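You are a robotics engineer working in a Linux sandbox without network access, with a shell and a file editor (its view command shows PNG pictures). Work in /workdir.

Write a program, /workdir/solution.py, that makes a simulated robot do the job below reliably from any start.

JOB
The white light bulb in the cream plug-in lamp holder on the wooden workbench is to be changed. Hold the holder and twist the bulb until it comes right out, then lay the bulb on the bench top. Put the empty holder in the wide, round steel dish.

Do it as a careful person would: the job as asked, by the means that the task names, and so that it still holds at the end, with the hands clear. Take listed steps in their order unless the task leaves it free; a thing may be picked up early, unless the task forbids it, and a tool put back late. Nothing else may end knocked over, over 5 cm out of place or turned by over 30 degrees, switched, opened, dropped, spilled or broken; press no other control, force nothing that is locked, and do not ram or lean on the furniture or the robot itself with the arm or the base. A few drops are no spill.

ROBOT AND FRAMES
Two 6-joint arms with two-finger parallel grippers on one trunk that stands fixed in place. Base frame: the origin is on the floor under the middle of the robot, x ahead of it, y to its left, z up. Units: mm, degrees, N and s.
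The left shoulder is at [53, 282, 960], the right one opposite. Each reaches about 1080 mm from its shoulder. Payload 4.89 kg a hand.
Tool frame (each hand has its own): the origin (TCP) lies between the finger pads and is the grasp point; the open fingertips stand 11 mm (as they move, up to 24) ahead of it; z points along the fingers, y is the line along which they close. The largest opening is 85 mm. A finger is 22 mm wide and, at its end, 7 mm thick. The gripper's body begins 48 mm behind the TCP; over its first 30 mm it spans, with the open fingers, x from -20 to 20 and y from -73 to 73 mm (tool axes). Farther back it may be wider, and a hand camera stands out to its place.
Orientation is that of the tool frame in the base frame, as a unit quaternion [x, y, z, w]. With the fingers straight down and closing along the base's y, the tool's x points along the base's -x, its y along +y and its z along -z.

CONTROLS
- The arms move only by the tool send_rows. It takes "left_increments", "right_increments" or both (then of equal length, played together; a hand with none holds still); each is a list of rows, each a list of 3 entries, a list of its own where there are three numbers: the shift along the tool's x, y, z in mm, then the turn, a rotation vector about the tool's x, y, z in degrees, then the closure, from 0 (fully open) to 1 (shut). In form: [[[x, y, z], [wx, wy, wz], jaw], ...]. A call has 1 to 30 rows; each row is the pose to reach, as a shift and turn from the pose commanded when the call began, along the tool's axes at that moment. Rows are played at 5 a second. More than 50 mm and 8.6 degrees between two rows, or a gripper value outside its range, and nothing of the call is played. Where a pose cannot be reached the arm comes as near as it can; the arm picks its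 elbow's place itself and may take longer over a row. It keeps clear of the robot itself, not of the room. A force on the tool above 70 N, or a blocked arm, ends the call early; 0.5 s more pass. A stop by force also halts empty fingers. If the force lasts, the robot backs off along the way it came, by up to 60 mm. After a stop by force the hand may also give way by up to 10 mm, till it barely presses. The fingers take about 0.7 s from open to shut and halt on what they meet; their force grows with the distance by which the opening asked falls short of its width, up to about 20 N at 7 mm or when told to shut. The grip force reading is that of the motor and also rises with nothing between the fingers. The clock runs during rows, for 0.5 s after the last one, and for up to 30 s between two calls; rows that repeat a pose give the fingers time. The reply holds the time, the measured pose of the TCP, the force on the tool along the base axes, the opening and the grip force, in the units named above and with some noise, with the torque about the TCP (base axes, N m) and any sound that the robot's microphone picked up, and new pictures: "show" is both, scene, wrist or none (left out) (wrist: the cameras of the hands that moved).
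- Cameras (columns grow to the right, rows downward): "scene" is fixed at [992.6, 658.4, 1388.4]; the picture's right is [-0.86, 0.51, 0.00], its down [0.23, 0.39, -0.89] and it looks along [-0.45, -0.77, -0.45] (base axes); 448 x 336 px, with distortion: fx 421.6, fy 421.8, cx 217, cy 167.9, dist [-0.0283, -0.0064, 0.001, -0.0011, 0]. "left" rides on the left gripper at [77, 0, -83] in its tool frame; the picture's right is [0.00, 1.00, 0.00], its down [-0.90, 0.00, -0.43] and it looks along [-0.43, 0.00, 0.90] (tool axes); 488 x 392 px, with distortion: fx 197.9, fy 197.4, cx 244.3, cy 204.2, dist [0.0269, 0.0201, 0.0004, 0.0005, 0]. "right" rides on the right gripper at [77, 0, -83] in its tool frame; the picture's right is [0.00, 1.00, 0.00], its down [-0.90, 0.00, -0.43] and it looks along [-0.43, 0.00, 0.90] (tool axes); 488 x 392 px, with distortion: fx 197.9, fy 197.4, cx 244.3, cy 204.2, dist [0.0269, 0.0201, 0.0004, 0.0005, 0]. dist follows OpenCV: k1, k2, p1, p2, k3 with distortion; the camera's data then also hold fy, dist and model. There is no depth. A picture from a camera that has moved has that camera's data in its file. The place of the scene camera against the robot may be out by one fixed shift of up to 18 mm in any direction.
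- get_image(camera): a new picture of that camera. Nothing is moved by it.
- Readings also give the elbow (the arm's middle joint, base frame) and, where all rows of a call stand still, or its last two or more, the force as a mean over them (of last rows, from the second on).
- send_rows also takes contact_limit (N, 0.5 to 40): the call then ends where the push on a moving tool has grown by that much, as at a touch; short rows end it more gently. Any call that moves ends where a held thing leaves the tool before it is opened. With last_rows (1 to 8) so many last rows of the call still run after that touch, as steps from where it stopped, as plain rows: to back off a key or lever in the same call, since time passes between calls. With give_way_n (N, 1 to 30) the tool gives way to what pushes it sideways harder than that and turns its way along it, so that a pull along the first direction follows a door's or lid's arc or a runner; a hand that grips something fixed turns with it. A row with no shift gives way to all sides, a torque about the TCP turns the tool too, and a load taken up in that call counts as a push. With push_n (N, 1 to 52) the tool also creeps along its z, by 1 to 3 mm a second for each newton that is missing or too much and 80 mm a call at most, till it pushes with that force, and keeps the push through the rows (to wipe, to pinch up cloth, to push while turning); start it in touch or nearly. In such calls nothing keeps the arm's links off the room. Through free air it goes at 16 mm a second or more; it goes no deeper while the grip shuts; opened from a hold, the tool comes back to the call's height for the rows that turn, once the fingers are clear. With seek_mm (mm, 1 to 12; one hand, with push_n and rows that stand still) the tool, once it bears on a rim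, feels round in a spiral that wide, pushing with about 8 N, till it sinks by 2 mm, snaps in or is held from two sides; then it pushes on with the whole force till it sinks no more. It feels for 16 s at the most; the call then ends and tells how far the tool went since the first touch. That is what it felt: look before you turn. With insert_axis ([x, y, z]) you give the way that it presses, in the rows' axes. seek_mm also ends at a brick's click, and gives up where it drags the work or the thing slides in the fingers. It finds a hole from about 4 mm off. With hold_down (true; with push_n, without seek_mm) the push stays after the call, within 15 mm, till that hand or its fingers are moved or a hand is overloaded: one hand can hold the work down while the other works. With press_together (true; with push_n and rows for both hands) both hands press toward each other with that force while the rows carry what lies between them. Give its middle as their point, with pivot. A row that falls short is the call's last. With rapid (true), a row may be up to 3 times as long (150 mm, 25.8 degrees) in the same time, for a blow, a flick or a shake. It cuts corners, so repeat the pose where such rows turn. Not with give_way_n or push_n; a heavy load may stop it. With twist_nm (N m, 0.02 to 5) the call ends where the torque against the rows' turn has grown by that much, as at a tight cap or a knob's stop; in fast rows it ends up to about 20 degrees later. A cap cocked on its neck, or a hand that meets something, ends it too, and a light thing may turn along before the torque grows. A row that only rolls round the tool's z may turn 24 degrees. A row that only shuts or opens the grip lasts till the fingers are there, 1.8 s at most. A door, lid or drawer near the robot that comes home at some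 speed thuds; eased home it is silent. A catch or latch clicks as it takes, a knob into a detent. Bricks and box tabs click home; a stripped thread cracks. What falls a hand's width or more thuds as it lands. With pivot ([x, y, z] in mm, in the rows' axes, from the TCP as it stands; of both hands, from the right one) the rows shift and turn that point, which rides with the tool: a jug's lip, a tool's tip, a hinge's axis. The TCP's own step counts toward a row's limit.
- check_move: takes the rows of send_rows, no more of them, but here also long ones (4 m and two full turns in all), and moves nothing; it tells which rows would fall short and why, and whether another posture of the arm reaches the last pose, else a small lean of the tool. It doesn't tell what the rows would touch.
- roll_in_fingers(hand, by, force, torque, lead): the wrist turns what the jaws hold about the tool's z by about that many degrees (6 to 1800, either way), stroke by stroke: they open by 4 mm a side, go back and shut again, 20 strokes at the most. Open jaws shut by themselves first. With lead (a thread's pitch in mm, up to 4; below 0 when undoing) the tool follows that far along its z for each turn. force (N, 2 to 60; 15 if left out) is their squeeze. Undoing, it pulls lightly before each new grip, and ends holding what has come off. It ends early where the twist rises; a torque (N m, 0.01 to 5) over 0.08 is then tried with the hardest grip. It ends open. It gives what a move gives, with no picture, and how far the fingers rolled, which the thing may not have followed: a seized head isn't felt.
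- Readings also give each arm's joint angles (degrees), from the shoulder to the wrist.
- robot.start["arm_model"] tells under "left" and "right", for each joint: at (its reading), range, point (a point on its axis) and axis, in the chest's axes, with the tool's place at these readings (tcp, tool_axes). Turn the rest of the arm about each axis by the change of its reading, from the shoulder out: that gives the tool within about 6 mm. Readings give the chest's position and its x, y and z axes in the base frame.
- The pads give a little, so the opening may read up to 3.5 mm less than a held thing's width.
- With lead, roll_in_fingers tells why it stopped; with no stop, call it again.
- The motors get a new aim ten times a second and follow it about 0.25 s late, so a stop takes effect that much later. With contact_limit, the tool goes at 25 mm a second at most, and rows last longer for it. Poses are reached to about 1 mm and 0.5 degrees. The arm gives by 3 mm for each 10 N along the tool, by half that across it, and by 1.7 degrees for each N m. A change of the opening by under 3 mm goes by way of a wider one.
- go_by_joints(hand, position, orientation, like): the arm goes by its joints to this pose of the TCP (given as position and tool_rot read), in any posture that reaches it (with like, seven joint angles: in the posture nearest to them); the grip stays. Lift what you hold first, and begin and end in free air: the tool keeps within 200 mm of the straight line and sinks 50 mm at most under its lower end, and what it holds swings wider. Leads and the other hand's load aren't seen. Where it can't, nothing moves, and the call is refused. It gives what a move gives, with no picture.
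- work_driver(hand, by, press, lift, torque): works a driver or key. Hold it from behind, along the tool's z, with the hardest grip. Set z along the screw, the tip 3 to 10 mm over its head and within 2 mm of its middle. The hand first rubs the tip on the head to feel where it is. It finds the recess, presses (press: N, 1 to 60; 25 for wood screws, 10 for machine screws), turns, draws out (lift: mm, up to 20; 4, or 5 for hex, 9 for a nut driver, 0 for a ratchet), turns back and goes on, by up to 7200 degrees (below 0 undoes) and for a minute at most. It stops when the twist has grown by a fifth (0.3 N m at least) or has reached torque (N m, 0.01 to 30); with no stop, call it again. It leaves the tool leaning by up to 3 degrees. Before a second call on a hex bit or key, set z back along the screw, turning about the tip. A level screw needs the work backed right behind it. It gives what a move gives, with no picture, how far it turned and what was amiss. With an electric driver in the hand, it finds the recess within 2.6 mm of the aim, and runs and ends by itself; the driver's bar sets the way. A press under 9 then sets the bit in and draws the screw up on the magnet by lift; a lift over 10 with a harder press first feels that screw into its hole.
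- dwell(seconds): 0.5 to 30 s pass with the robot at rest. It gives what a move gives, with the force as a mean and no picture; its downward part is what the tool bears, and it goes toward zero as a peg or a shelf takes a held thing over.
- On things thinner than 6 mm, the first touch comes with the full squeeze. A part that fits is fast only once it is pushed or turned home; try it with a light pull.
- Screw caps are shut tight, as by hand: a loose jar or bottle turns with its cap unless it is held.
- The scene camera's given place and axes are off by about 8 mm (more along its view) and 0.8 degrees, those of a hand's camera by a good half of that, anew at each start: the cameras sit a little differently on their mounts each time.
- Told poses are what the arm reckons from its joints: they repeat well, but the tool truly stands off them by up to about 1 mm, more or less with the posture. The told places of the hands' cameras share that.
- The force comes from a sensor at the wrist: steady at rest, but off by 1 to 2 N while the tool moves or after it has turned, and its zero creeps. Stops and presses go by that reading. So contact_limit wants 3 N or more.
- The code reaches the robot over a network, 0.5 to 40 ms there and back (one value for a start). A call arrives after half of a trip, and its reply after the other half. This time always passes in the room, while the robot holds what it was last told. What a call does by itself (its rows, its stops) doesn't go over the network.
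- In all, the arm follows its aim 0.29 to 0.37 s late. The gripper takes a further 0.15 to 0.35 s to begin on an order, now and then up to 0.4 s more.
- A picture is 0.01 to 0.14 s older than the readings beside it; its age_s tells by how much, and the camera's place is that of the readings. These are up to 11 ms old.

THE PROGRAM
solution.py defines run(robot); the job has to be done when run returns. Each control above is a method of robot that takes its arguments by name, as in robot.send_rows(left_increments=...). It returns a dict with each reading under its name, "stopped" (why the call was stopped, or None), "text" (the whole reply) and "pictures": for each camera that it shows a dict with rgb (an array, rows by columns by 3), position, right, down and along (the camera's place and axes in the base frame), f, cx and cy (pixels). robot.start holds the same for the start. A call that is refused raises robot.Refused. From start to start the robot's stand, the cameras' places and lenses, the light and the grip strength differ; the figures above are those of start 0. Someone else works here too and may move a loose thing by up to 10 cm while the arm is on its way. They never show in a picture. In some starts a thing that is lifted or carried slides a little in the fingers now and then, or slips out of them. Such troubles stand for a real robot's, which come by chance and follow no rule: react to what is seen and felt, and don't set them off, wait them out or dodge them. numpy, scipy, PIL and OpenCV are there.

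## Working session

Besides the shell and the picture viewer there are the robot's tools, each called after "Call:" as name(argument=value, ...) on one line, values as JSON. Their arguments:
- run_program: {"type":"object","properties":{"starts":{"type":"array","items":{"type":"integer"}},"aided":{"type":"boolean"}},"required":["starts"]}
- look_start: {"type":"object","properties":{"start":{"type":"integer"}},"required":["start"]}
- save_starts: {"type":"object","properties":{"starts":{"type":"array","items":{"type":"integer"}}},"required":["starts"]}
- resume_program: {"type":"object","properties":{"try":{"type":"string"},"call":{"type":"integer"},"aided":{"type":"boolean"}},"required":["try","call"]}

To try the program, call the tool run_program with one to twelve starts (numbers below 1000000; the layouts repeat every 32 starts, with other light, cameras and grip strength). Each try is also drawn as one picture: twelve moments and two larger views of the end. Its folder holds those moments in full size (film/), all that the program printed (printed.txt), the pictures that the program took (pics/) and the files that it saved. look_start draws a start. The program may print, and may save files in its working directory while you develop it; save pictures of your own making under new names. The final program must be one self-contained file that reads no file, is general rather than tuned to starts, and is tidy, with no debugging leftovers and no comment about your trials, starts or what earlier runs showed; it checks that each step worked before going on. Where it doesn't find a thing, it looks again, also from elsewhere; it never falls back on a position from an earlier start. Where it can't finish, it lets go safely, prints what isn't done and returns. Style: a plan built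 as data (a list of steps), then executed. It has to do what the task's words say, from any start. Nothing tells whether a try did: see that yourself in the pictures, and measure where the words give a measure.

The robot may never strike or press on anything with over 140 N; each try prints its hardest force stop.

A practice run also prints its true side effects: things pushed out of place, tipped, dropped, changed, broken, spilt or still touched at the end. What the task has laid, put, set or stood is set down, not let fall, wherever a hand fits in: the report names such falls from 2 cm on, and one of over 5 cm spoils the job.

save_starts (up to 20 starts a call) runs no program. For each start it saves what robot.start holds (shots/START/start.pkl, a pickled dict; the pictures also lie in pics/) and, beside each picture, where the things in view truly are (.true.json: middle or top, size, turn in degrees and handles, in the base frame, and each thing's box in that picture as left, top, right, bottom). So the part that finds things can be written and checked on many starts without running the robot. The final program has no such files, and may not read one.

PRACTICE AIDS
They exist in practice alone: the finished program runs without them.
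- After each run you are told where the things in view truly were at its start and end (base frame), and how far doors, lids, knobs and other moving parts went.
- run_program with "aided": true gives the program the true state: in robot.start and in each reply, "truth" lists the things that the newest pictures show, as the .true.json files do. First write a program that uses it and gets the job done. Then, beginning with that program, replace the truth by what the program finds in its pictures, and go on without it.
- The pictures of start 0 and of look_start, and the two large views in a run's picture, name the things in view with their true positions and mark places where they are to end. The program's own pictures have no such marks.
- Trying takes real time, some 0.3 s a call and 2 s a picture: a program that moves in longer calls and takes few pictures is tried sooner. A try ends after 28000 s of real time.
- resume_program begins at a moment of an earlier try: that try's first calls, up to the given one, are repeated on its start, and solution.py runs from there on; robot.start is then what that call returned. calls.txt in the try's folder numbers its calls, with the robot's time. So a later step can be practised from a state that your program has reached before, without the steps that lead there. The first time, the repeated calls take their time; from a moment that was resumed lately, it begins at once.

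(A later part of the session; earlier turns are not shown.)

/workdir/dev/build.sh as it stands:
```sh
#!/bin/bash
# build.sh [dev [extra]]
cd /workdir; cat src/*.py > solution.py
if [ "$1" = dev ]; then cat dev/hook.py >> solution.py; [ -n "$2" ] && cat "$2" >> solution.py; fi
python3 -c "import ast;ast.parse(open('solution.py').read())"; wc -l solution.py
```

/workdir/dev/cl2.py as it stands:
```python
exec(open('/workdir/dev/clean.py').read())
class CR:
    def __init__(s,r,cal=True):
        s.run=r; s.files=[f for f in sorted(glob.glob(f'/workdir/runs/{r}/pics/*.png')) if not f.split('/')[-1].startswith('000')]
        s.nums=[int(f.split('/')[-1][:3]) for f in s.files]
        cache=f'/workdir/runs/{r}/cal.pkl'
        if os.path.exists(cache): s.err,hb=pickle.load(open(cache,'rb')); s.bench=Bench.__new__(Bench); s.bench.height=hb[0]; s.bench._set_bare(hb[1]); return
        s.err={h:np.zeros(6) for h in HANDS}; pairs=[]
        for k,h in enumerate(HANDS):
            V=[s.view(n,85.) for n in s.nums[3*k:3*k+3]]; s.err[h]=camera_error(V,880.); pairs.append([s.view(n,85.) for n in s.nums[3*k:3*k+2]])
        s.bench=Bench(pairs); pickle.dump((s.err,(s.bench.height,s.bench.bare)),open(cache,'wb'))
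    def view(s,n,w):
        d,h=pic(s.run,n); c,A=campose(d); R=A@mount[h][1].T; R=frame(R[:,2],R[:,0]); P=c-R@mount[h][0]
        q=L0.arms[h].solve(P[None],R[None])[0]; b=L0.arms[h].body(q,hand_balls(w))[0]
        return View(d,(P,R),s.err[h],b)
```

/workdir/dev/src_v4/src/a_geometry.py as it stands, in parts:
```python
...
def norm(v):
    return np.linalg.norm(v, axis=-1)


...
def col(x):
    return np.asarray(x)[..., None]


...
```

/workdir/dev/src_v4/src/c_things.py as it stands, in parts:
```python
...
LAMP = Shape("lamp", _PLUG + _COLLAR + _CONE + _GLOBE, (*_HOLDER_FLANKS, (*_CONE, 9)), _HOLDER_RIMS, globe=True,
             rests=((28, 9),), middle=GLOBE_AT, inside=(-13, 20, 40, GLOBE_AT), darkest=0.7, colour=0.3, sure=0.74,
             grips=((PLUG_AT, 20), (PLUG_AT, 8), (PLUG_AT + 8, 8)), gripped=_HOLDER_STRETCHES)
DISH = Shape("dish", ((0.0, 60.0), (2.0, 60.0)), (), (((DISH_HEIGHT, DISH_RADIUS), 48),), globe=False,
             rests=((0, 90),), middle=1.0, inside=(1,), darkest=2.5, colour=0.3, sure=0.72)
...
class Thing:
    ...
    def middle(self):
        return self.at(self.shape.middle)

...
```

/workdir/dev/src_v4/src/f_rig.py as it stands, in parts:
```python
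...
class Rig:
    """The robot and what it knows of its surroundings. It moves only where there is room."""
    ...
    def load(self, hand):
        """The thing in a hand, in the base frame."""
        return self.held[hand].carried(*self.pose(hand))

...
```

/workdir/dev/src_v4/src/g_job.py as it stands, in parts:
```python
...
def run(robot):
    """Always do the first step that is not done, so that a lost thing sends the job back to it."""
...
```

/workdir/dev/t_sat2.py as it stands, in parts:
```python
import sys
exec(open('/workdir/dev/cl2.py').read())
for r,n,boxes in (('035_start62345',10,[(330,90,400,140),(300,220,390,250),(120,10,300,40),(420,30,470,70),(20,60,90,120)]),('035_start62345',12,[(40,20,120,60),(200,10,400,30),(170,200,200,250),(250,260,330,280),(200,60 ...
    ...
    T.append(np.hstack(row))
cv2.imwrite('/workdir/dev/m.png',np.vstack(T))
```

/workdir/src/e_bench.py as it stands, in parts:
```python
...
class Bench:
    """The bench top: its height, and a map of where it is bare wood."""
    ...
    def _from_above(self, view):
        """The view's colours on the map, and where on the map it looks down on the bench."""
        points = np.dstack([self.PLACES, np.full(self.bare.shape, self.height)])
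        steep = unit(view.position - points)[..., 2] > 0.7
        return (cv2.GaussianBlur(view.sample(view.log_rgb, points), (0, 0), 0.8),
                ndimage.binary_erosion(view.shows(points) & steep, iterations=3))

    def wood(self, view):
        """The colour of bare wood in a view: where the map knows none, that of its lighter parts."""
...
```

```bash
cd /workdir && cat > dev/t_map2.py <<'E'
# old vs new map and hints, with optional gains:  t_map2.py gainL gainR run...
import sys
exec(open('/workdir/dev/cl2.py').read())
OLD={}; exec(''.join(open(f).read() for f in sorted(glob.glob('/workdir/dev/src_v4/*.py'))),OLD)
gain=dict(left=float(sys.argv[1]),right=float(sys.argv[2])); _pic=pic
T=[]
for r in sys.argv[3:]:
    pic=_pic; c=CR(r)
    def pic(run,n):
        d,h=_pic(run,n); d['rgb']=np.clip(d['rgb']*gain[h],0,255).astype(np.uint8); return d,h
    pairs=[[c.view(n,85.) for n in c.nums[3*k:3*k+2]] for k in (0,1)]; out=[]; ims=[]
    for B,S in ((OLD['Bench'],search),(Bench,search)):
        try:
            b=B(pairs); hs=[S(sh,sum(pairs,[]),b) for sh in (LAMP,DISH)]
            out.append('h %.1f area %4d | '%(b.height,(b.distance>12).sum())+' '.join('%s %.2f'%(h[0].middle()[:2].round(),h[0].match) if h else 'none' for h in hs)); ims.append(b.bare*120+np.minimum(b.distance,60)*2)
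        except Trouble as e: out.append(str(e)); ims.append(np.zeros((225,350)))
    print(r.ljust(16),' ### '.join(out),flush=True)
    im=np.dstack([ims[1],ims[1],ims[0]]).astype(np.uint8)[55:185].copy(); cv2.putText(im,r[9:],(5,12),0,0.4,(0,255,255),1); T.append(im)
while len(T)%4: T.append(T[0]*0)
cv2.imwrite(os.environ.get('OUT','/workdir/dev/m.png'),np.vstack([np.hstack(T[k:k+4]) for k in range(0,len(T),4)]))
E
export OMP_NUM_THREADS=1 OPENBLAS_NUM_THREADS=1; (OUT=/workdir/dev/m1.png timeout 570 python3 dev/t_map2.py 1 1 $(cd runs; ls -d 035*) > /tmp/a.txt 2>&1 & OUT=/workdir/dev/m2.png timeout 570 python3 dev/t_map2.py 1 1 025_start131 025_start129 025_start130 032_start1001 032_start1006 034_start2019 034_start2021 034_start2025 031_start161 031_start166 031_start170 032_start1004 > /tmp/b.txt 2>&1; wait); cat /tmp/a.txt /tmp/b.txt; python3 -c "
import cv2,numpy as np; cv2.imwrite('dev/m.png',np.vstack([cv2.imread('dev/m1.png'),cv2.imread('dev/m2.png')]))"
```

```text
035_start106789  h 881.0 area 5844 | [925.  42.] 0.83 [ 880. -199.] 1.04 ### h 881.0 area 5921 | [925.  42.] 0.83 [ 880. -199.] 1.04
035_start217890  h 880.5 area 6117 | [925.  41.] 0.85 [ 879. -199.] 1.10 ### h 880.5 area 6078 | [925.  41.] 0.85 [ 879. -199.] 1.10
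035_start328901  h 880.5 area 6177 | [923.  41.] 0.85 [ 880. -198.] 1.04 ### h 880.5 area 5829 | [924.  41.] 0.84 [ 880. -198.] 1.05
035_start40111   h 881.0 area 4314 | [972.  39.] 0.86 [ 930. -199.] 0.87 ### h 881.0 area 4531 | [972.  39.] 0.86 [ 930. -199.] 0.90
035_start439012  h 880.0 area 4460 | [975.  41.] 0.82 [ 931. -200.] 1.02 ### h 880.0 area 4356 | [975.  41.] 0.82 [ 931. -200.] 1.02
035_start51234   h 880.0 area 5911 | [923.  42.] 0.79 [ 879. -199.] 1.02 ### h 880.0 area 5894 | [923.  42.] 0.79 [ 879. -199.] 1.02
035_start540123  h 880.5 area 6111 | [924.  42.] 0.89 [ 880. -197.] 1.13 ### h 880.5 area 6122 | [924.  42.] 0.89 [ 880. -197.] 1.12
035_start62345   h 881.5 area 7428 | [872.  41.] 0.77 [ 830. -198.] 0.86 ### h 881.5 area 5299 | [872.  41.] 0.87 [ 830. -198.] 0.98
035_start651240  h 881.0 area 5960 | [924.  41.] 0.83 [ 878. -198.] 1.10 ### h 881.0 area 5957 | [924.  41.] 0.83 [ 878. -198.] 1.10
035_start73456   h 880.0 area 6248 | [925.  42.] 0.84 [ 880. -198.] 1.02 ### h 880.0 area 6249 | [925.  42.] 0.84 [ 880. -198.] 1.02
035_start84567   h 880.5 area 5949 | [924.  41.] 0.73 [ 880. -200.] 0.91 ### h 880.5 area 5910 | [924.  41.] 0.73 [ 880. -200.] 0.91
035_start95678   h 880.5 area 6148 | [924.  42.] 0.87 [ 880. -197.] 1.09 ### h 880.5 area 6130 | [924.  42.] 0.87 [ 880. -197.] 1.09
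025_start131     h 865.5 area 7099 | [883.  41.] 0.68 [ 824. -201.] 0.71 ### h 865.5 area 6965 | [883.  41.] 0.69 [ 824. -201.] 0.76
025_start129     h 890.5 area 3465 | [987.  41.] 0.75 [1026.  -16.] 0.57 ### h 890.5 area 3392 | [987.  41.] 0.76 [1026.  -16.] 0.57
025_start130     h 883.5 area 5783 | [928.  34.] 0.68 [ 850. -195.] 0.67 ### h 884.0 area 5461 | [929.  33.] 0.67 [ 850. -195.] 0.71
032_start1001    h 881.0 area 6980 | [878.  39.] 0.76 [ 830. -200.] 1.01 ### h 880.5 area 7154 | [878.  39.] 0.76 [ 830. -200.] 1.01
032_start1006    h 881.5 area 5763 | [924.  41.] 0.89 [ 881. -198.] 1.07 ### h 881.5 area 5454 | [924.  41.] 0.90 [ 881. -198.] 1.09
034_start2019    h 880.0 area 7271 | [875.  41.] 0.90 [ 830. -199.] 1.03 ### h 880.0 area 6979 | [875.  41.] 0.90 [ 830. -199.] 1.04
034_start2021    h 881.5 area 6509 | [925.  39.] 0.86 [ 880. -201.] 1.03 ### h 881.5 area 5258 | [925.  39.] 0.86 [ 880. -201.] 1.08
034_start2025    h 882.0 area 7180 | [877.  40.] 0.86 [ 832. -200.] 1.03 ### h 881.5 area 6896 | [877.  40.] 0.87 [ 832. -200.] 1.04
031_start161     h 882.0 area 4294 | [975.  41.] 0.80 [ 930. -199.] 1.01 ### h 882.0 area 4554 | [975.  41.] 0.81 [ 930. -199.] 1.01
031_start166     h 880.0 area 7119 | [875.  42.] 0.91 [ 830. -198.] 1.15 ### h 880.0 area 7123 | [875.  42.] 0.91 [ 830. -198.] 1.15
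031_start170     h 881.5 area 4201 | [967.  40.] 0.79 [ 930. -197.] 0.85 ### h 881.5 area 3750 | [967.  40.] 0.79 [ 930. -197.] 0.90
032_start1004    h 881.5 area 6995 | [873.  41.] 0.89 [ 829. -198.] 1.17 ### h 881.5 area 6817 | [873.  41.] 0.89 [ 829. -198.] 1.17
```

View /workdir/dev/m.png

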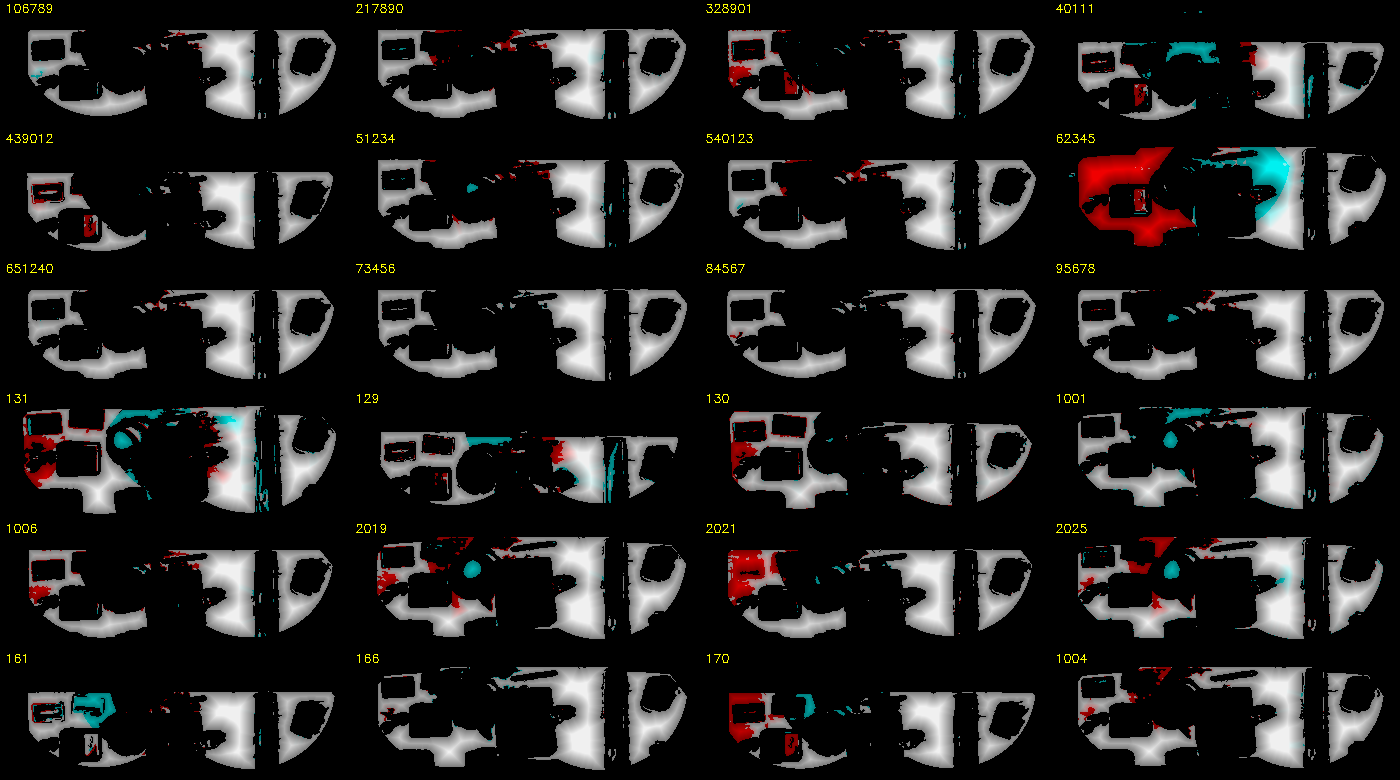

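```bash
cd /workdir && cat > dev/t_map3.py <<'E'
import sys
exec(open('/workdir/dev/cl2.py').read())
T=[]
for r in sys.argv[1:]:
  c=CR(r); pairs=[[c.view(n,85.) for n in c.nums[3*k:3*k+2]] for k in (0,1)]; b=Bench(pairs); A=[];B=[]
  for v in sum(pairs,[]):
    colour,seen=b._from_above(v); w=b.wood(v); print((np.exp(w)-12).round())
    A.append(((np.exp(colour)-12)*(0.5+0.5*seen[...,None])).clip(0,255).astype(np.uint8)[55:185,:,::-1])
    clipped, colour = colour > v.CLIPPED, colour - w
    colour = np.where(clipped, col(colour.max(2)), colour); light=colour.mean(2)
    odd = (norm(np.diff(colour, axis=2)) > 0.11) | (light < -0.6) | (np.hypot(*np.gradient(light)) > 0.045)
    B.append((np.dstack([clipped.sum(2)*80,seen*100,odd*seen*255])).astype(np.uint8)[55:185])
  T+=[np.hstack(A),np.hstack(B)]
cv2.imwrite('/workdir/dev/m.png',np.vstack(T))
E
python3 dev/t_map3.py 031_start161 031_start170 034_start2019
```

```text
[206. 176. 143.]
[179. 149. 119.]
[241. 204. 170.]
[230. 208. 193.]
[171. 143. 114.]
[172. 141. 110.]
[235. 198. 158.]
[237. 206. 172.]
[194. 160. 125.]
[191. 154. 118.]
[221. 183. 146.]
[228. 198. 166.]
```

View /workdir/dev/m.png

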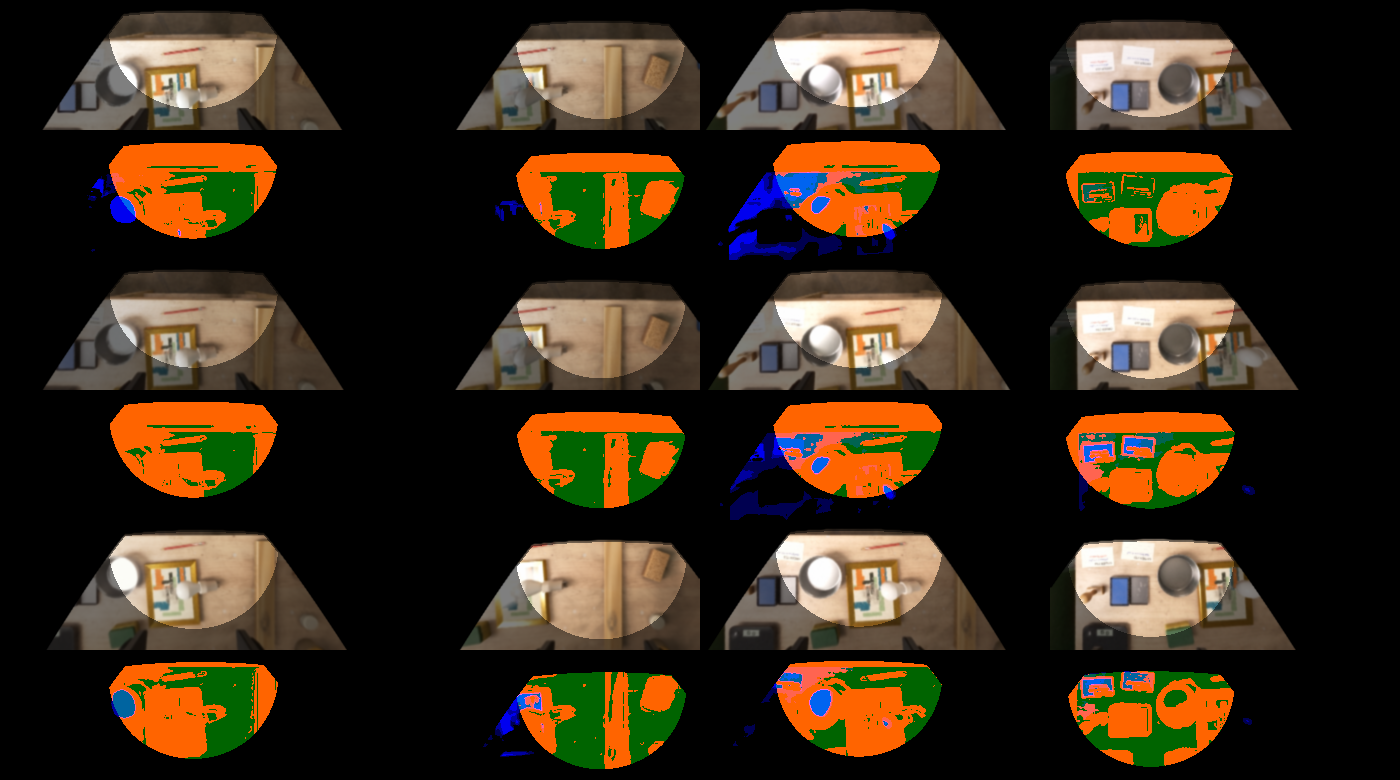

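```bash
cd /workdir && dev/build.sh dev && cat dev/sh.sh
```

```text
1645 solution.py
#!/bin/bash
# sh.sh run [from-line] : compact log
tail -n +${2:-1} /workdir/runs/$1/full.txt | sed -e "s/('s dish[^)]*), //; s/the force on the tool changed.*/TOUCH/; s/stopped in row/row/; s/ send / /; s/  */ /g; s/\[ /[/g; s/\. / /g; s/\.0//g" | cut -c1-${3:-190}
```

Call:
run_program(starts=[62345])

```text
start 62345: the program ran to its end; ended at 238 s after 74 calls; force stops 0; side effects: none; picture: runs/036_start62345/film.png
truly, at the start (base frame, mm): plug-in lamp holder middle [873.0, 133.0, 901.0], turned 56.0 degrees; steel parts dish middle [830.0, -200.0, 901.0], turned 0.0 degrees; order card middle [743.0, -350.0, 880.0], turned -96.0 degrees; pencil middle [723.0, 30.0, 884.0], turned -82.0 degrees
truly, at the end (base frame, mm): plug-in lamp holder middle [835.0, -199.0, 912.0], turned 158.0 degrees; steel parts dish middle [830.0, -200.0, 901.0], turned 0.0 degrees; order card middle [743.0, -350.0, 880.0], turned -96.0 degrees; order card middle [768.0, -510.0, 880.0], turned -86.0 degrees; light bulb middle [771.0, 204.0, 905.0], turned 109.0 degrees; ink pad middle [898.0, -380.0, 888.0], turned 0.0 degrees; rubber stamp middle [898.0, -510.0, 919.0], turned -85.0 degrees; bare pine moulding middle [913.0, 350.0, 888.0], turned 90.0 degrees
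truly, parts that move: left finishing bench drawer slides from 0 (shut) to 385 (open) mm: 0 at the start, 0 to 0 on the way, 0 at the end; vice jaw slides from 0 (shut) to 80 (open) mm: -0 at the start, -0 to -0 on the way, -0 at the end; right finishing bench drawer slides from 0 (shut) to 385 (open) mm: 0 at the start, 0 to 0 on the way, 0 at the end; glass cleaner trigger turns from 0 (shut) to 20 (open) degrees: -0 at the start, -0 to -0 on the way, -0 at the end; parcel scale tare button slides from 0 (shut) to 2 (open) mm: -0 at the start, -0 to -0 on the way, -0 at the end; vice screw bar turns from 0 (shut) to 200 (open) degrees: -0 at the start, -0 to -0 on the way, -0 at the end
Done: the bulb lies on the bench top and the empty holder is in the dish.
```

```bash
cd /workdir && python3 -c "
import cv2,numpy as np
for r,n in (('035_start62345','010_right'),('035_start62345','002_left'),('035_start73456','002_left')):
    im=cv2.imread(f'runs/{r}/pics/{n}.png'); print(np.median(im[40:200,:,0]),np.median(im[40:200,:,1]))
"; grep -n "def look" -A22 src/f_rig.py; cat > dev/inj_gain.py <<'E'

_G={}
_call2=Rig.call
def _g(self,control,**a):
    r=_call2(self,control,**a)
    if control=='get_image':
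        h=a['camera']; p=self.readings['pictures'][h]
        if not _G: _G['both']=int(abs(self.robot.start['left_position'][0])*10)%2
        if h not in _G:
            _G[h]=max(1.0,238/np.median(p['rgb'][40:200,:,1])) if h=='left' or _G['both'] else 1.0; print('gain',h,round(_G[h],2))
        p['rgb']=np.clip(p['rgb']*_G[h],0,255).astype(np.uint8)
    return r
Rig.call=_g
E
grep -n "self.robot" src/f_rig.py | head -3; dev/build.sh dev dev/inj_gain.py
```

```text
216.0 246.0
121.0 154.0
111.0 141.0
77:    def look(self, hand, at_load_of=None):
78-        """A picture from a hand's camera. What is held counts as being in the way, unless it is looked at."""
79-        picture = self.call("get_image", camera=hand)["pictures"][hand]
80-        return View(picture, self.pose(hand), self.camera_error[hand],
81-                    np.vstack([self.body(each, each != at_load_of) for each in HANDS]))
82-
83-    # room
84-
85-    def clear_of_things(self, balls, ignore=None):
86-        things = [thing.balls() for shape, thing in self.lying.items() if shape is not ignore]
87-        return gap(balls, np.vstack(things)) if things else np.full(len(balls), np.inf)
88-
89-    def hindrance(self, hand, position, axes, tool, height=Bench.CLUTTER, partner=None, apart=15.0, ignore=None):
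90-        """What speaks against rows of poses; infinite where they are out of reach or too tight.
91-
92-        height: the least room over the bench top; apart: the least room to the partner's balls,
93-        which are those of the other arm as it stands unless others are given.
94-        """
95-        q, spare = self.arms[hand].solve(position, axes)
96-        cost = unless(spare > 0) + 0.6 * np.maximum(14 - spare, 0)
97-        rows = np.flatnonzero(spare > 0)
98-        if len(rows):
99-            balls = self.arms[hand].body(q[rows], tool)
12:        self.robot = robot
55:            reply = getattr(self.robot, control)(**arguments)
56:        except self.robot.Refused as refusal:
1658 solution.py
```

```bash
cd /workdir && sed -i 's/238\/np/244\/np/' dev/inj_gain.py && dev/build.sh dev dev/inj_gain.py && sed -n 48,76p src/f_rig.py
```

```text
1658 solution.py
    def body(self, hand, loaded=True):
        links = self.arms[hand].forward(self.joints(hand)[None])[2][0]
        return np.vstack([place_balls(self.tool(hand, loaded), *self.pose(hand)), links])

    def call(self, control, **arguments):
        """Use one of the robot's controls, and make sure afterwards that nothing held is gone."""
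        try:
            reply = getattr(self.robot, control)(**arguments)
        except self.robot.Refused as refusal:
            raise Trouble(f"{control} was refused: {refusal}") from None
        self.readings.update(reply)
        stop = reply.get("stopped") or ""
        for hand in list(self.held):
            if self.opening(hand) < 0.65 * self.gripped_at[hand] or f"({hand} hand): the held thing left" in stop:
                raise Trouble(f"the {self.let_go(hand).shape.name} is gone from the {hand} hand")
        return reply

    def take_hold(self, hand, thing):
        """Note that a hand has shut on a thing."""
        self.lying.pop(thing.shape, None)
        self.held[hand], self.gripped_at[hand] = thing.seen_from(*self.pose(hand)), self.opening(hand)

    def let_go(self, hand):
        """Note that a hand no longer holds its thing."""
        thing = self.load(hand)
        del self.held[hand]
        self.last_seen[thing.shape] = thing.middle()
        return thing
```

Call:
run_program(starts=[3008,3009,3010,3011,3012,3013])

```text
start 3008: the program ran to its end; ended at 254 s after 82 calls; force stops 0; side effects: none; picture: runs/037_start3008/film.png
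truly, at the start (base frame, mm): plug-in lamp holder middle [873.0, 133.0, 901.0], turned 56.0 degrees; steel parts dish middle [830.0, -200.0, 901.0], turned 0.0 degrees; sanding block middle [798.0, 510.0, 895.0], turned -20.0 degrees; bare pine moulding middle [913.0, 350.0, 888.0], turned 90.0 degrees; order card middle [743.0, -350.0, 880.0], turned -96.0 degrees; pencil middle [723.0, 30.0, 884.0], turned -82.0 degrees
truly, at the end (base frame, mm): plug-in lamp holder middle [832.0, -203.0, 912.0], turned 118.0 degrees; steel parts dish middle [830.0, -200.0, 901.0], turned 0.0 degrees; order card middle [743.0, -350.0, 880.0], turned -96.0 degrees; sanding block middle [798.0, 510.0, 895.0], turned -20.0 degrees; order card middle [768.0, -510.0, 880.0], turned -86.0 degrees; light bulb middle [768.0, 185.0, 905.0], turned 109.0 degrees; ink pad middle [898.0, -380.0, 888.0], turned 0.0 degrees; rubber stamp middle [898.0, -510.0, 919.0], turned -85.0 degrees; bare pine moulding middle [913.0, 350.0, 888.0], turned 90.0 degrees; vice jaw middle [683.0, 770.0, 950.0], slid to -0.0 (shut 0.0, open 80.0)
truly, parts that move: left finishing bench drawer slides from 0 (shut) to 385 (open) mm: 0 at the start, 0 to 0 on the way, 0 at the end; vice jaw slides from 0 (shut) to 80 (open) mm: -0 at the start, -0 to -0 on the way, -0 at the end; glass cleaner trigger turns from 0 (shut) to 20 (open) degrees: -0 at the start, -0 to -0 on the way, -0 at the end; right finishing bench drawer slides from 0 (shut) to 385 (open) mm: 0 at the start, 0 to 0 on the way, 0 at the end; parcel scale tare button slides from 0 (shut) to 2 (open) mm: -0 at the start, -0 to -0 on the way, -0 at the end; vice screw bar turns from 0 (shut) to 200 (open) degrees: -0 at the start,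 -0 to -0 on the way, -0 at the end
gain left 1.54
gain right 1.39
Done: the bulb lies on the bench top and the empty holder is in the dish.

start 3009: the program ran to its end; ended at 742 s after 252 calls; force stops 0; side effects: none; picture: runs/037_start3009/film.png
truly, at the start (base frame, mm): plug-in lamp holder middle [973.0, 133.0, 901.0], turned 56.0 degrees; steel parts dish middle [930.0, -200.0, 901.0], turned 0.0 degrees; order card middle [843.0, -350.0, 880.0], turned -96.0 degrees; pencil middle [823.0, 30.0, 884.0], turned -82.0 degrees
truly, at the end (base frame, mm): plug-in lamp holder middle [973.0, 133.0, 901.0], turned 56.0 degrees; steel parts dish middle [930.0, -200.0, 901.0], turned 0.0 degrees; order card middle [843.0, -350.0, 880.0], turned -96.0 degrees; order card middle [868.0, -510.0, 880.0], turned -86.0 degrees; sanding block middle [898.0, 510.0, 895.0], turned -20.0 degrees; ink pad middle [998.0, -380.0, 888.0], turned 0.0 degrees; rubber stamp middle [998.0, -510.0, 919.0], turned -85.0 degrees; bare pine moulding middle [1013.0, 350.0, 888.0], turned 90.0 degrees
truly, parts that move: vice jaw slides from 0 (shut) to 80 (open) mm: -0 at the start, -0 to -0 on the way, -0 at the end; glass cleaner trigger turns from 0 (shut) to 20 (open) degrees: -0 at the start, -0 to -0 on the way, -0 at the end; parcel scale tare button slides from 0 (shut) to 2 (open) mm: -0 at the start, -0 to -0 on the way, -0 at the end; vice screw bar turns from 0 (shut) to 200 (open) degrees: -0 at the start, -0 to -0 on the way, -0 at the end
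gain left 2.14
gain right 1.0
take the lamp by its holder: the lamp is nowhere to be seen
take the lamp by its holder: the lamp is nowhere to be seen
take the lamp by its holder: the lamp is nowhere to be seen
take the lamp by its holder: the lamp is nowhere to be seen
Not done: take the lamp by its holder; twist the bulb right out; lay the bulb on the bench top; see that the bulb lies there; put the holder in the dish.

start 3010: the program ran to its end; ended at 554 s after 200 calls; force stops 0; side effects: none; picture: runs/037_start3010/film.png
truly, at the start (base frame, mm): plug-in lamp holder middle [923.0, 133.0, 901.0], turned 56.0 degrees; steel parts dish middle [880.0, -200.0, 901.0], turned 0.0 degrees; order card middle [793.0, -350.0, 880.0], turned -96.0 degrees
truly, at the end (base frame, mm): plug-in lamp holder middle [923.0, 133.0, 901.0], turned 56.0 degrees; steel parts dish middle [880.0, -200.0, 901.0], turned 0.0 degrees; order card middle [793.0, -350.0, 880.0], turned -96.0 degrees; order card middle [818.0, -510.0, 880.0], turned -86.0 degrees; sanding block middle [848.0, 510.0, 895.0], turned -20.0 degrees; ink pad middle [948.0, -380.0, 888.0], turned 0.0 degrees; rubber stamp middle [948.0, -510.0, 919.0], turned -85.0 degrees; bare pine moulding middle [963.0, 350.0, 888.0], turned 90.0 degrees
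truly, parts that move: vice jaw slides from 0 (shut) to 80 (open) mm: -0 at the start, -0 to -0 on the way, -0 at the end; glass cleaner trigger turns from 0 (shut) to 20 (open) degrees: -0 at the start, -0 to -0 on the way, -0 at the end; parcel scale tare button slides from 0 (shut) to 2 (open) mm: -0 at the start, -0 to -0 on the way, -0 at the end; vice screw bar turns from 0 (shut) to 200 (open) degrees: -0 at the start, -0 to -0 on the way, -0 at the end
gain left 1.76
gain right 1.0
take the lamp by its holder: the lamp is nowhere to be seen
take the lamp by its holder: the lamp is nowhere to be seen
take the lamp by its holder: the lamp is nowhere to be seen
take the lamp by its holder: the lamp is nowhere to be seen
Not done: take the lamp by its holder; twist the bulb right out; lay the bulb on the bench top; see that the bulb lies there; put the holder in the dish.

start 3011: the program ran to its end; ended at 238 s after 74 calls; force stops 0; side effects: none; picture: runs/037_start3011/film.png
truly, at the start (base frame, mm): plug-in lamp holder middle [873.0, 133.0, 901.0], turned 56.0 degrees; steel parts dish middle [830.0, -200.0, 901.0], turned 0.0 degrees; order card middle [743.0, -350.0, 880.0], turned -96.0 degrees; pencil middle [723.0, 30.0, 884.0], turned -82.0 degrees
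truly, at the end (base frame, mm): plug-in lamp holder middle [832.0, -190.0, 912.0], turned 149.0 degrees; steel parts dish middle [830.0, -200.0, 901.0], turned 0.0 degrees; order card middle [743.0, -350.0, 880.0], turned -96.0 degrees; light bulb middle [785.0, 246.0, 905.0], turned 31.0 degrees; order card middle [768.0, -510.0, 880.0], turned -86.0 degrees; ink pad middle [898.0, -380.0, 888.0], turned 0.0 degrees; rubber stamp middle [898.0, -510.0, 919.0], turned -85.0 degrees
truly, parts that move: left finishing bench drawer slides from 0 (shut) to 385 (open) mm: 0 at the start, 0 to 0 on the way, 0 at the end; vice jaw slides from 0 (shut) to 80 (open) mm: -0 at the start, -0 to -0 on the way, -0 at the end; right finishing bench drawer slides from 0 (shut) to 385 (open) mm: 0 at the start, 0 to 0 on the way, 0 at the end; glass cleaner trigger turns from 0 (shut) to 20 (open) degrees: -0 at the start, -0 to -0 on the way, -0 at the end; parcel scale tare button slides from 0 (shut) to 2 (open) mm: -0 at the start, -0 to -0 on the way, -0 at the end
gain left 1.45
gain right 1.24
Done: the bulb lies on the bench top and the empty holder is in the dish.

start 3012: the program ran to its end; ended at 909 s after 290 calls; force stops 0; side effects: none; picture: runs/037_start3012/film.png
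truly, at the start (base frame, mm): plug-in lamp holder middle [973.0, 133.0, 901.0], turned 56.0 degrees; steel parts dish middle [930.0, -200.0, 901.0], turned 0.0 degrees; order card middle [843.0, -350.0, 880.0], turned -96.0 degrees; pencil middle [823.0, 30.0, 884.0], turned -82.0 degrees
truly, at the end (base frame, mm): plug-in lamp holder middle [973.0, 133.0, 901.0], turned 56.0 degrees; steel parts dish middle [930.0, -200.0, 901.0], turned 0.0 degrees; order card middle [843.0, -350.0, 880.0], turned -96.0 degrees; order card middle [868.0, -510.0, 880.0], turned -86.0 degrees; sanding block middle [898.0, 510.0, 895.0], turned -20.0 degrees; ink pad middle [998.0, -380.0, 888.0], turned 0.0 degrees; rubber stamp middle [998.0, -510.0, 919.0], turned -85.0 degrees; bare pine moulding middle [1013.0, 350.0, 888.0], turned 90.0 degrees
truly, parts that move: vice jaw slides from 0 (shut) to 80 (open) mm: -0 at the start, -0 to -0 on the way, -0 at the end; parcel scale tare button slides from 0 (shut) to 2 (open) mm: -0 at the start, -0 to -0 on the way, -0 at the end; vice screw bar turns from 0 (shut) to 200 (open) degrees: -0 at the start, -0 to -0 on the way, -0 at the end
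gain left 1.71
gain right 1.52
take the lamp by its holder: the lamp is nowhere to be seen
take the lamp by its holder: the lamp is nowhere to be seen
take the lamp by its holder: the lamp is nowhere to be seen
take the lamp by its holder: the lamp is nowhere to be seen
Not done: take the lamp by its holder; twist the bulb right out; lay the bulb on the bench top; see that the bulb lies there; put the holder in the dish.

start 3013: the program ran to its end; ended at 562 s after 200 calls; force stops 0; side effects: none; picture: runs/037_start3013/film.png
truly, at the start (base frame, mm): plug-in lamp holder middle [923.0, 133.0, 901.0], turned 56.0 degrees; steel parts dish middle [880.0, -200.0, 901.0], turned 0.0 degrees; pencil middle [773.0, 30.0, 884.0], turned -82.0 degrees; order card middle [793.0, -350.0, 880.0], turned -96.0 degrees
truly, at the end (base frame, mm): plug-in lamp holder middle [923.0, 133.0, 901.0], turned 56.0 degrees; steel parts dish middle [880.0, -200.0, 901.0], turned 0.0 degrees; order card middle [793.0, -350.0, 880.0], turned -96.0 degrees; order card middle [818.0, -510.0, 880.0], turned -86.0 degrees; sanding block middle [848.0, 510.0, 895.0], turned -20.0 degrees; rubber stamp middle [948.0, -510.0, 919.0], turned -85.0 degrees; ink pad middle [948.0, -380.0, 888.0], turned 0.0 degrees; bare pine moulding middle [963.0, 350.0, 888.0], turned 90.0 degrees; vice jaw middle [733.0, 770.0, 950.0], slid to -0.0 (shut 0.0, open 80.0)
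truly, parts that move: vice jaw slides from 0 (shut) to 80 (open) mm: -0 at the start, -0 to -0 on the way, -0 at the end; glass cleaner trigger turns from 0 (shut) to 20 (open) degrees: -0 at the start, -0 to -0 on the way, -0 at the end; parcel scale tare button slides from 0 (shut) to 2 (open) mm: -0 at the start, -0 to -0 on the way, -0 at the end; vice screw bar turns from 0 (shut) to 200 (open) degrees: -0 at the start, -0 to -0 on the way, -0 at the end
gain left 1.58
gain right 1.42
take the lamp by its holder: the lamp is nowhere to be seen
take the lamp by its holder: the lamp is nowhere to be seen
take the lamp by its holder: the lamp is nowhere to be seen
take the lamp by its holder: the lamp is nowhere to be seen
Not done: take the lamp by its holder; twist the bulb right out; lay the bulb on the bench top; see that the bulb lies there; put the holder in the dish.
```

```bash
cd /workdir && for s in 3009 3010 3012 3013 3008 3011; do echo == $s; grep -E "SEARCH|SHIFT|STEP" runs/037_start$s/full.txt | head -8 | sed 's/  */ /g; s/err \[[^]]*\]//g' | cut -c1-200; done; cat > dev/t_v.py <<'E'
import pickle,cv2,numpy as np,sys
T=[]
for s in (3009,3010,3012,3013):
    L=pickle.load(open(f'/workdir/runs/037_start{s}/log.pkl','rb'))['log']
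    T.append(np.hstack([cv2.resize(L[i]['pic']['rgb'][:300,:,::-1],None,fx=.7,fy=.7) for i in (0,1,6,7)]))
cv2.imwrite('/workdir/dev/m.png',np.vstack(T))
E
python3 dev/t_v.py
```

```text
== 3009
 0.0 STEP look over the bench bench None
 10.9 SHIFT [-2.7 3.7 -0.3 0.2 0.2 0.6] 4.4s
 23.5 SHIFT [ 0.5 3.3 -3.9 -0.5 -0.3 -0.2] 5.5s
 23.5 SEARCH 27.3s lamp m=0.71 at [972.9 131.4 900.9] az -90 sl 15 | lamp m=0.56 at [1075.7 53.4 900.6] az -174 sl 9 | lamp m=0.54 at [992.6 -48.8 913.2] az 99 sl 4
 23.5 SEARCH 1.6s dish m=0.88 at [ 931.5 -198.8 899.1] az -87 sl 90 | dish m=0.55 at [1003.8 -4.2 916.2] az 87 sl 90 | dish m=0.54 at [1011.6 54.9 905.5] az -88 sl 90
 23.5 STEP take the lamp by its holder bench 880.0
 49.5 SEARCH 1.7s lamp m=0.29 at [967.6 224.7 909.1] az -62 sl 11 | lamp m=0.28 at [1045.2 217.4 910.4] az -114 sl 13 | lamp m=0.27 at [968. 237.9 910.8] az -72 sl -1
 56.7 SEARCH 1.8s lamp m=0.29 at [976. 223.1 901.2] az -62 sl 9 | lamp m=0.29 at [1058.2 226.7 900.4] az -114 sl 9 | lamp m=0.28 at [1018.9 234.2 911.6] az -99 sl 15
== 3010
 0.0 STEP look over the bench bench None
 10.4 SHIFT [ 2.1 5.4 -0.7 -0.7 -0. 0.1] 4.1s
 23.1 SHIFT [-7. -0.1 5. 0. 0.3 -0.5] 7.1s
 23.1 SEARCH 10.9s lamp m=0.50 at [ 991.7 -367.7 908.9] az 159 sl 12 | lamp m=0.47 at [ 797.9 -544.4 902.4] az 85 sl 20 | lamp m=0.46 at [ 803.5 -523.2 917.9] az 0 sl 0
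 23.1 SEARCH 1.2s dish m=0.80 at [ 879.5 -198. 901.9] az -10 sl 90 | dish m=0.41 at [ 951. -371.1 898.2] az -63 sl 90 | dish m=0.40 at [ 839.3 -486.1 903.1] az -54 sl 90
 23.1 STEP take the lamp by its holder bench 880.0
 42.6 SEARCH 2.8s lamp m=0.45 at [ 820.5 -275.2 916.7] az -101 sl -6 | lamp m=0.43 at [ 859.3 -533.4 910.8] az 114 sl 12 | lamp m=0.43 at [ 790.3 -557.1 909.1] az 69 sl 12
 52.7 SEARCH 3.7s lamp m=0.51 at [ 773.2 -446.8 903.3] az -66 sl 17 | lamp m=0.51 at [ 814.8 -299.9 914.3] az -108 sl 12 | lamp m=0.49 at [ 852.3 -550.4 904.8] az 121 sl 17
== 3012
 0.0 STEP look over the bench bench None
 10.0 SHIFT [-0.3 -3.4 -2.8 -0.3 -0.4 -0.4] 4.3s
 22.5 SHIFT [-0.2 1. -1.2 -0.5 0.2 0.1] 3.1s
 22.5 SEARCH 36.2s lamp m=0.64 at [790.1 40.9 909.2] az -85 sl -1 | lamp m=0.63 at [788.4 26.2 918.4] az -83 sl -6 | lamp m=0.56 at [850.6 20.2 902.7] az -94 sl 4
 22.5 SEARCH 0.9s dish m=0.65 at [ 931.3 -197.1 898.7] az -165 sl 90 | dish m=0.56 at [1005.8 -1.4 912.4] az -104 sl 89 | dish m=0.46 at [1023.8 -28.9 899.8] az -159 sl 90
 22.5 STEP take the lamp by its holder bench 880.5
 50.5 SEARCH 6.9s lamp m=0.64 at [791.1 55.3 906.6] az -87 sl 1 | lamp m=0.58 at [792. 72.5 898.8] az -87 sl 5 | lamp m=0.57 at [833.6 -10.2 941.1] az 88 sl -21
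 63.0 SEARCH 6.9s lamp m=0.65 at [791.7 58. 899.6] az -87 sl 5 | lamp m=0.64 at [791. 44.1 910.1] az -85 sl -1 | lamp m=0.61 at [838. -29. 931.9] az 90 sl -14
== 3013
 0.0 STEP look over the bench bench None
 10.2 SHIFT [-0.5 1.2 2.9 0.1 -2.1 -0.8] 5.9s
 23.1 SHIFT [-2.5 0.5 6.1 0. 0.2 0.1] 6.3s
 23.1 SEARCH 9.5s lamp m=0.50 at [ 757.1 -544.8 912.8] az 8 sl -0 | lamp m=0.47 at [ 991.8 -365.9 912.2] az 160 sl 11 | lamp m=0.45 at [ 853.8 -545.7 913.1] az 169 sl 1
 23.1 SEARCH 0.9s dish m=0.70 at [ 880. -197.5 903.1] az 136 sl 90 | dish m=0.49 at [ 799.8 -323.4 908.9] az 35 sl 90 | dish m=0.43 at [ 776.6 -484.5 903.8] az -89 sl 89
 23.1 STEP take the lamp by its holder bench 884.0
 43.0 SEARCH 4.4s lamp m=0.49 at [ 822.7 -323.9 919.4] az -105 sl 13 | lamp m=0.44 at [ 819.4 -313.1 918.4] az -101 sl 5 | lamp m=0.43 at [ 780.6 -354. 916. ] az -80 sl 18
 53.2 SEARCH 2.9s lamp m=0.41 at [ 861.6 -529.8 917.4] az 116 sl 9 | lamp m=0.41 at [ 827.9 -278. 918.9] az -117 sl -5 | lamp m=0.40 at [1020.7 -390.8 908.5] az -115 sl 25
== 3008
 0.0 STEP look over the bench bench None
 10.4 SHIFT [ 5.1 -3.8 -5.5 0.3 -0. -0.4] 8.6s
 23.2 SHIFT [-2.2 5.1 4.1 -0. 0. 0.1] 3.3s
 23.2 SEARCH 9.4s lamp m=0.76 at [872.6 131.9 900.9] az -89 sl 14 | lamp m=0.56 at [967. 53.6 898.9] az -172 sl 14 | lamp m=0.46 at [851. 20.1 899.8] az 15 sl 15
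 23.2 SEARCH 0.5s dish m=1.00 at [ 829.6 -198.6 901.1] az 90 sl 89 | dish m=0.46 at [932.4 -14.9 901. ] az -37 sl 90 | dish m=0.46 at [1088. -306.7 899.2] az 10 sl 90
 23.2 STEP take the lamp by its holder bench 880.0
 45.0 SEARCH 3.0s lamp m=0.73 at [872.1 131.9 902.2] az -89 sl 15 | lamp m=0.48 at [907.4 -49.1 908.3] az 174 sl 11 | lamp m=0.42 at [979.6 -21.9 898.5] az 112 sl 7
 55.2 SEARCH 4.1s lamp m=0.72 at [871.7 131.7 904. ] az -88 sl 14 | lamp m=0.52 at [ 986.1 -204.6 926.1] az 125 sl -3 | lamp m=0.50 at [826.8 32.5 904.2] az 1 sl 18
== 3011
 0.0 STEP look over the bench bench None
 10.6 SHIFT [0.5 1.9 9.9 0.2 0.3 0.1] 4.3s
 23.5 SHIFT [ 0.1 1. -5. 0.1 0.3 0. ] 6.7s
 23.5 SEARCH 26.1s lamp m=0.83 at [873.4 131.3 900.4] az -89 sl 14 | lamp m=0.49 at [ 783.8 -571.9 926.8] az 92 sl -11 | lamp m=0.49 at [ 786.6 -287.6 923.8] az -116 sl -5
 23.5 SEARCH 1.5s dish m=0.89 at [ 830.2 -199.9 900.6] az 128 sl 89 | dish m=0.48 at [1041.9 4.3 917.2] az -162 sl 90 | dish m=0.38 at [1044.5 -29.6 915.3] az 14 sl 89
 23.5 STEP take the lamp by its holder bench 880.0
 51.5 SEARCH 5.6s lamp m=0.88 at [872. 132.1 902.1] az -89 sl 14 | lamp m=0.52 at [802.9 48. 919.1] az -2 sl 0 | lamp m=0.52 at [973.6 55.4 903.1] az -172 sl 6
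 75.0 STEP twist the bulb right out bench 880.0
```

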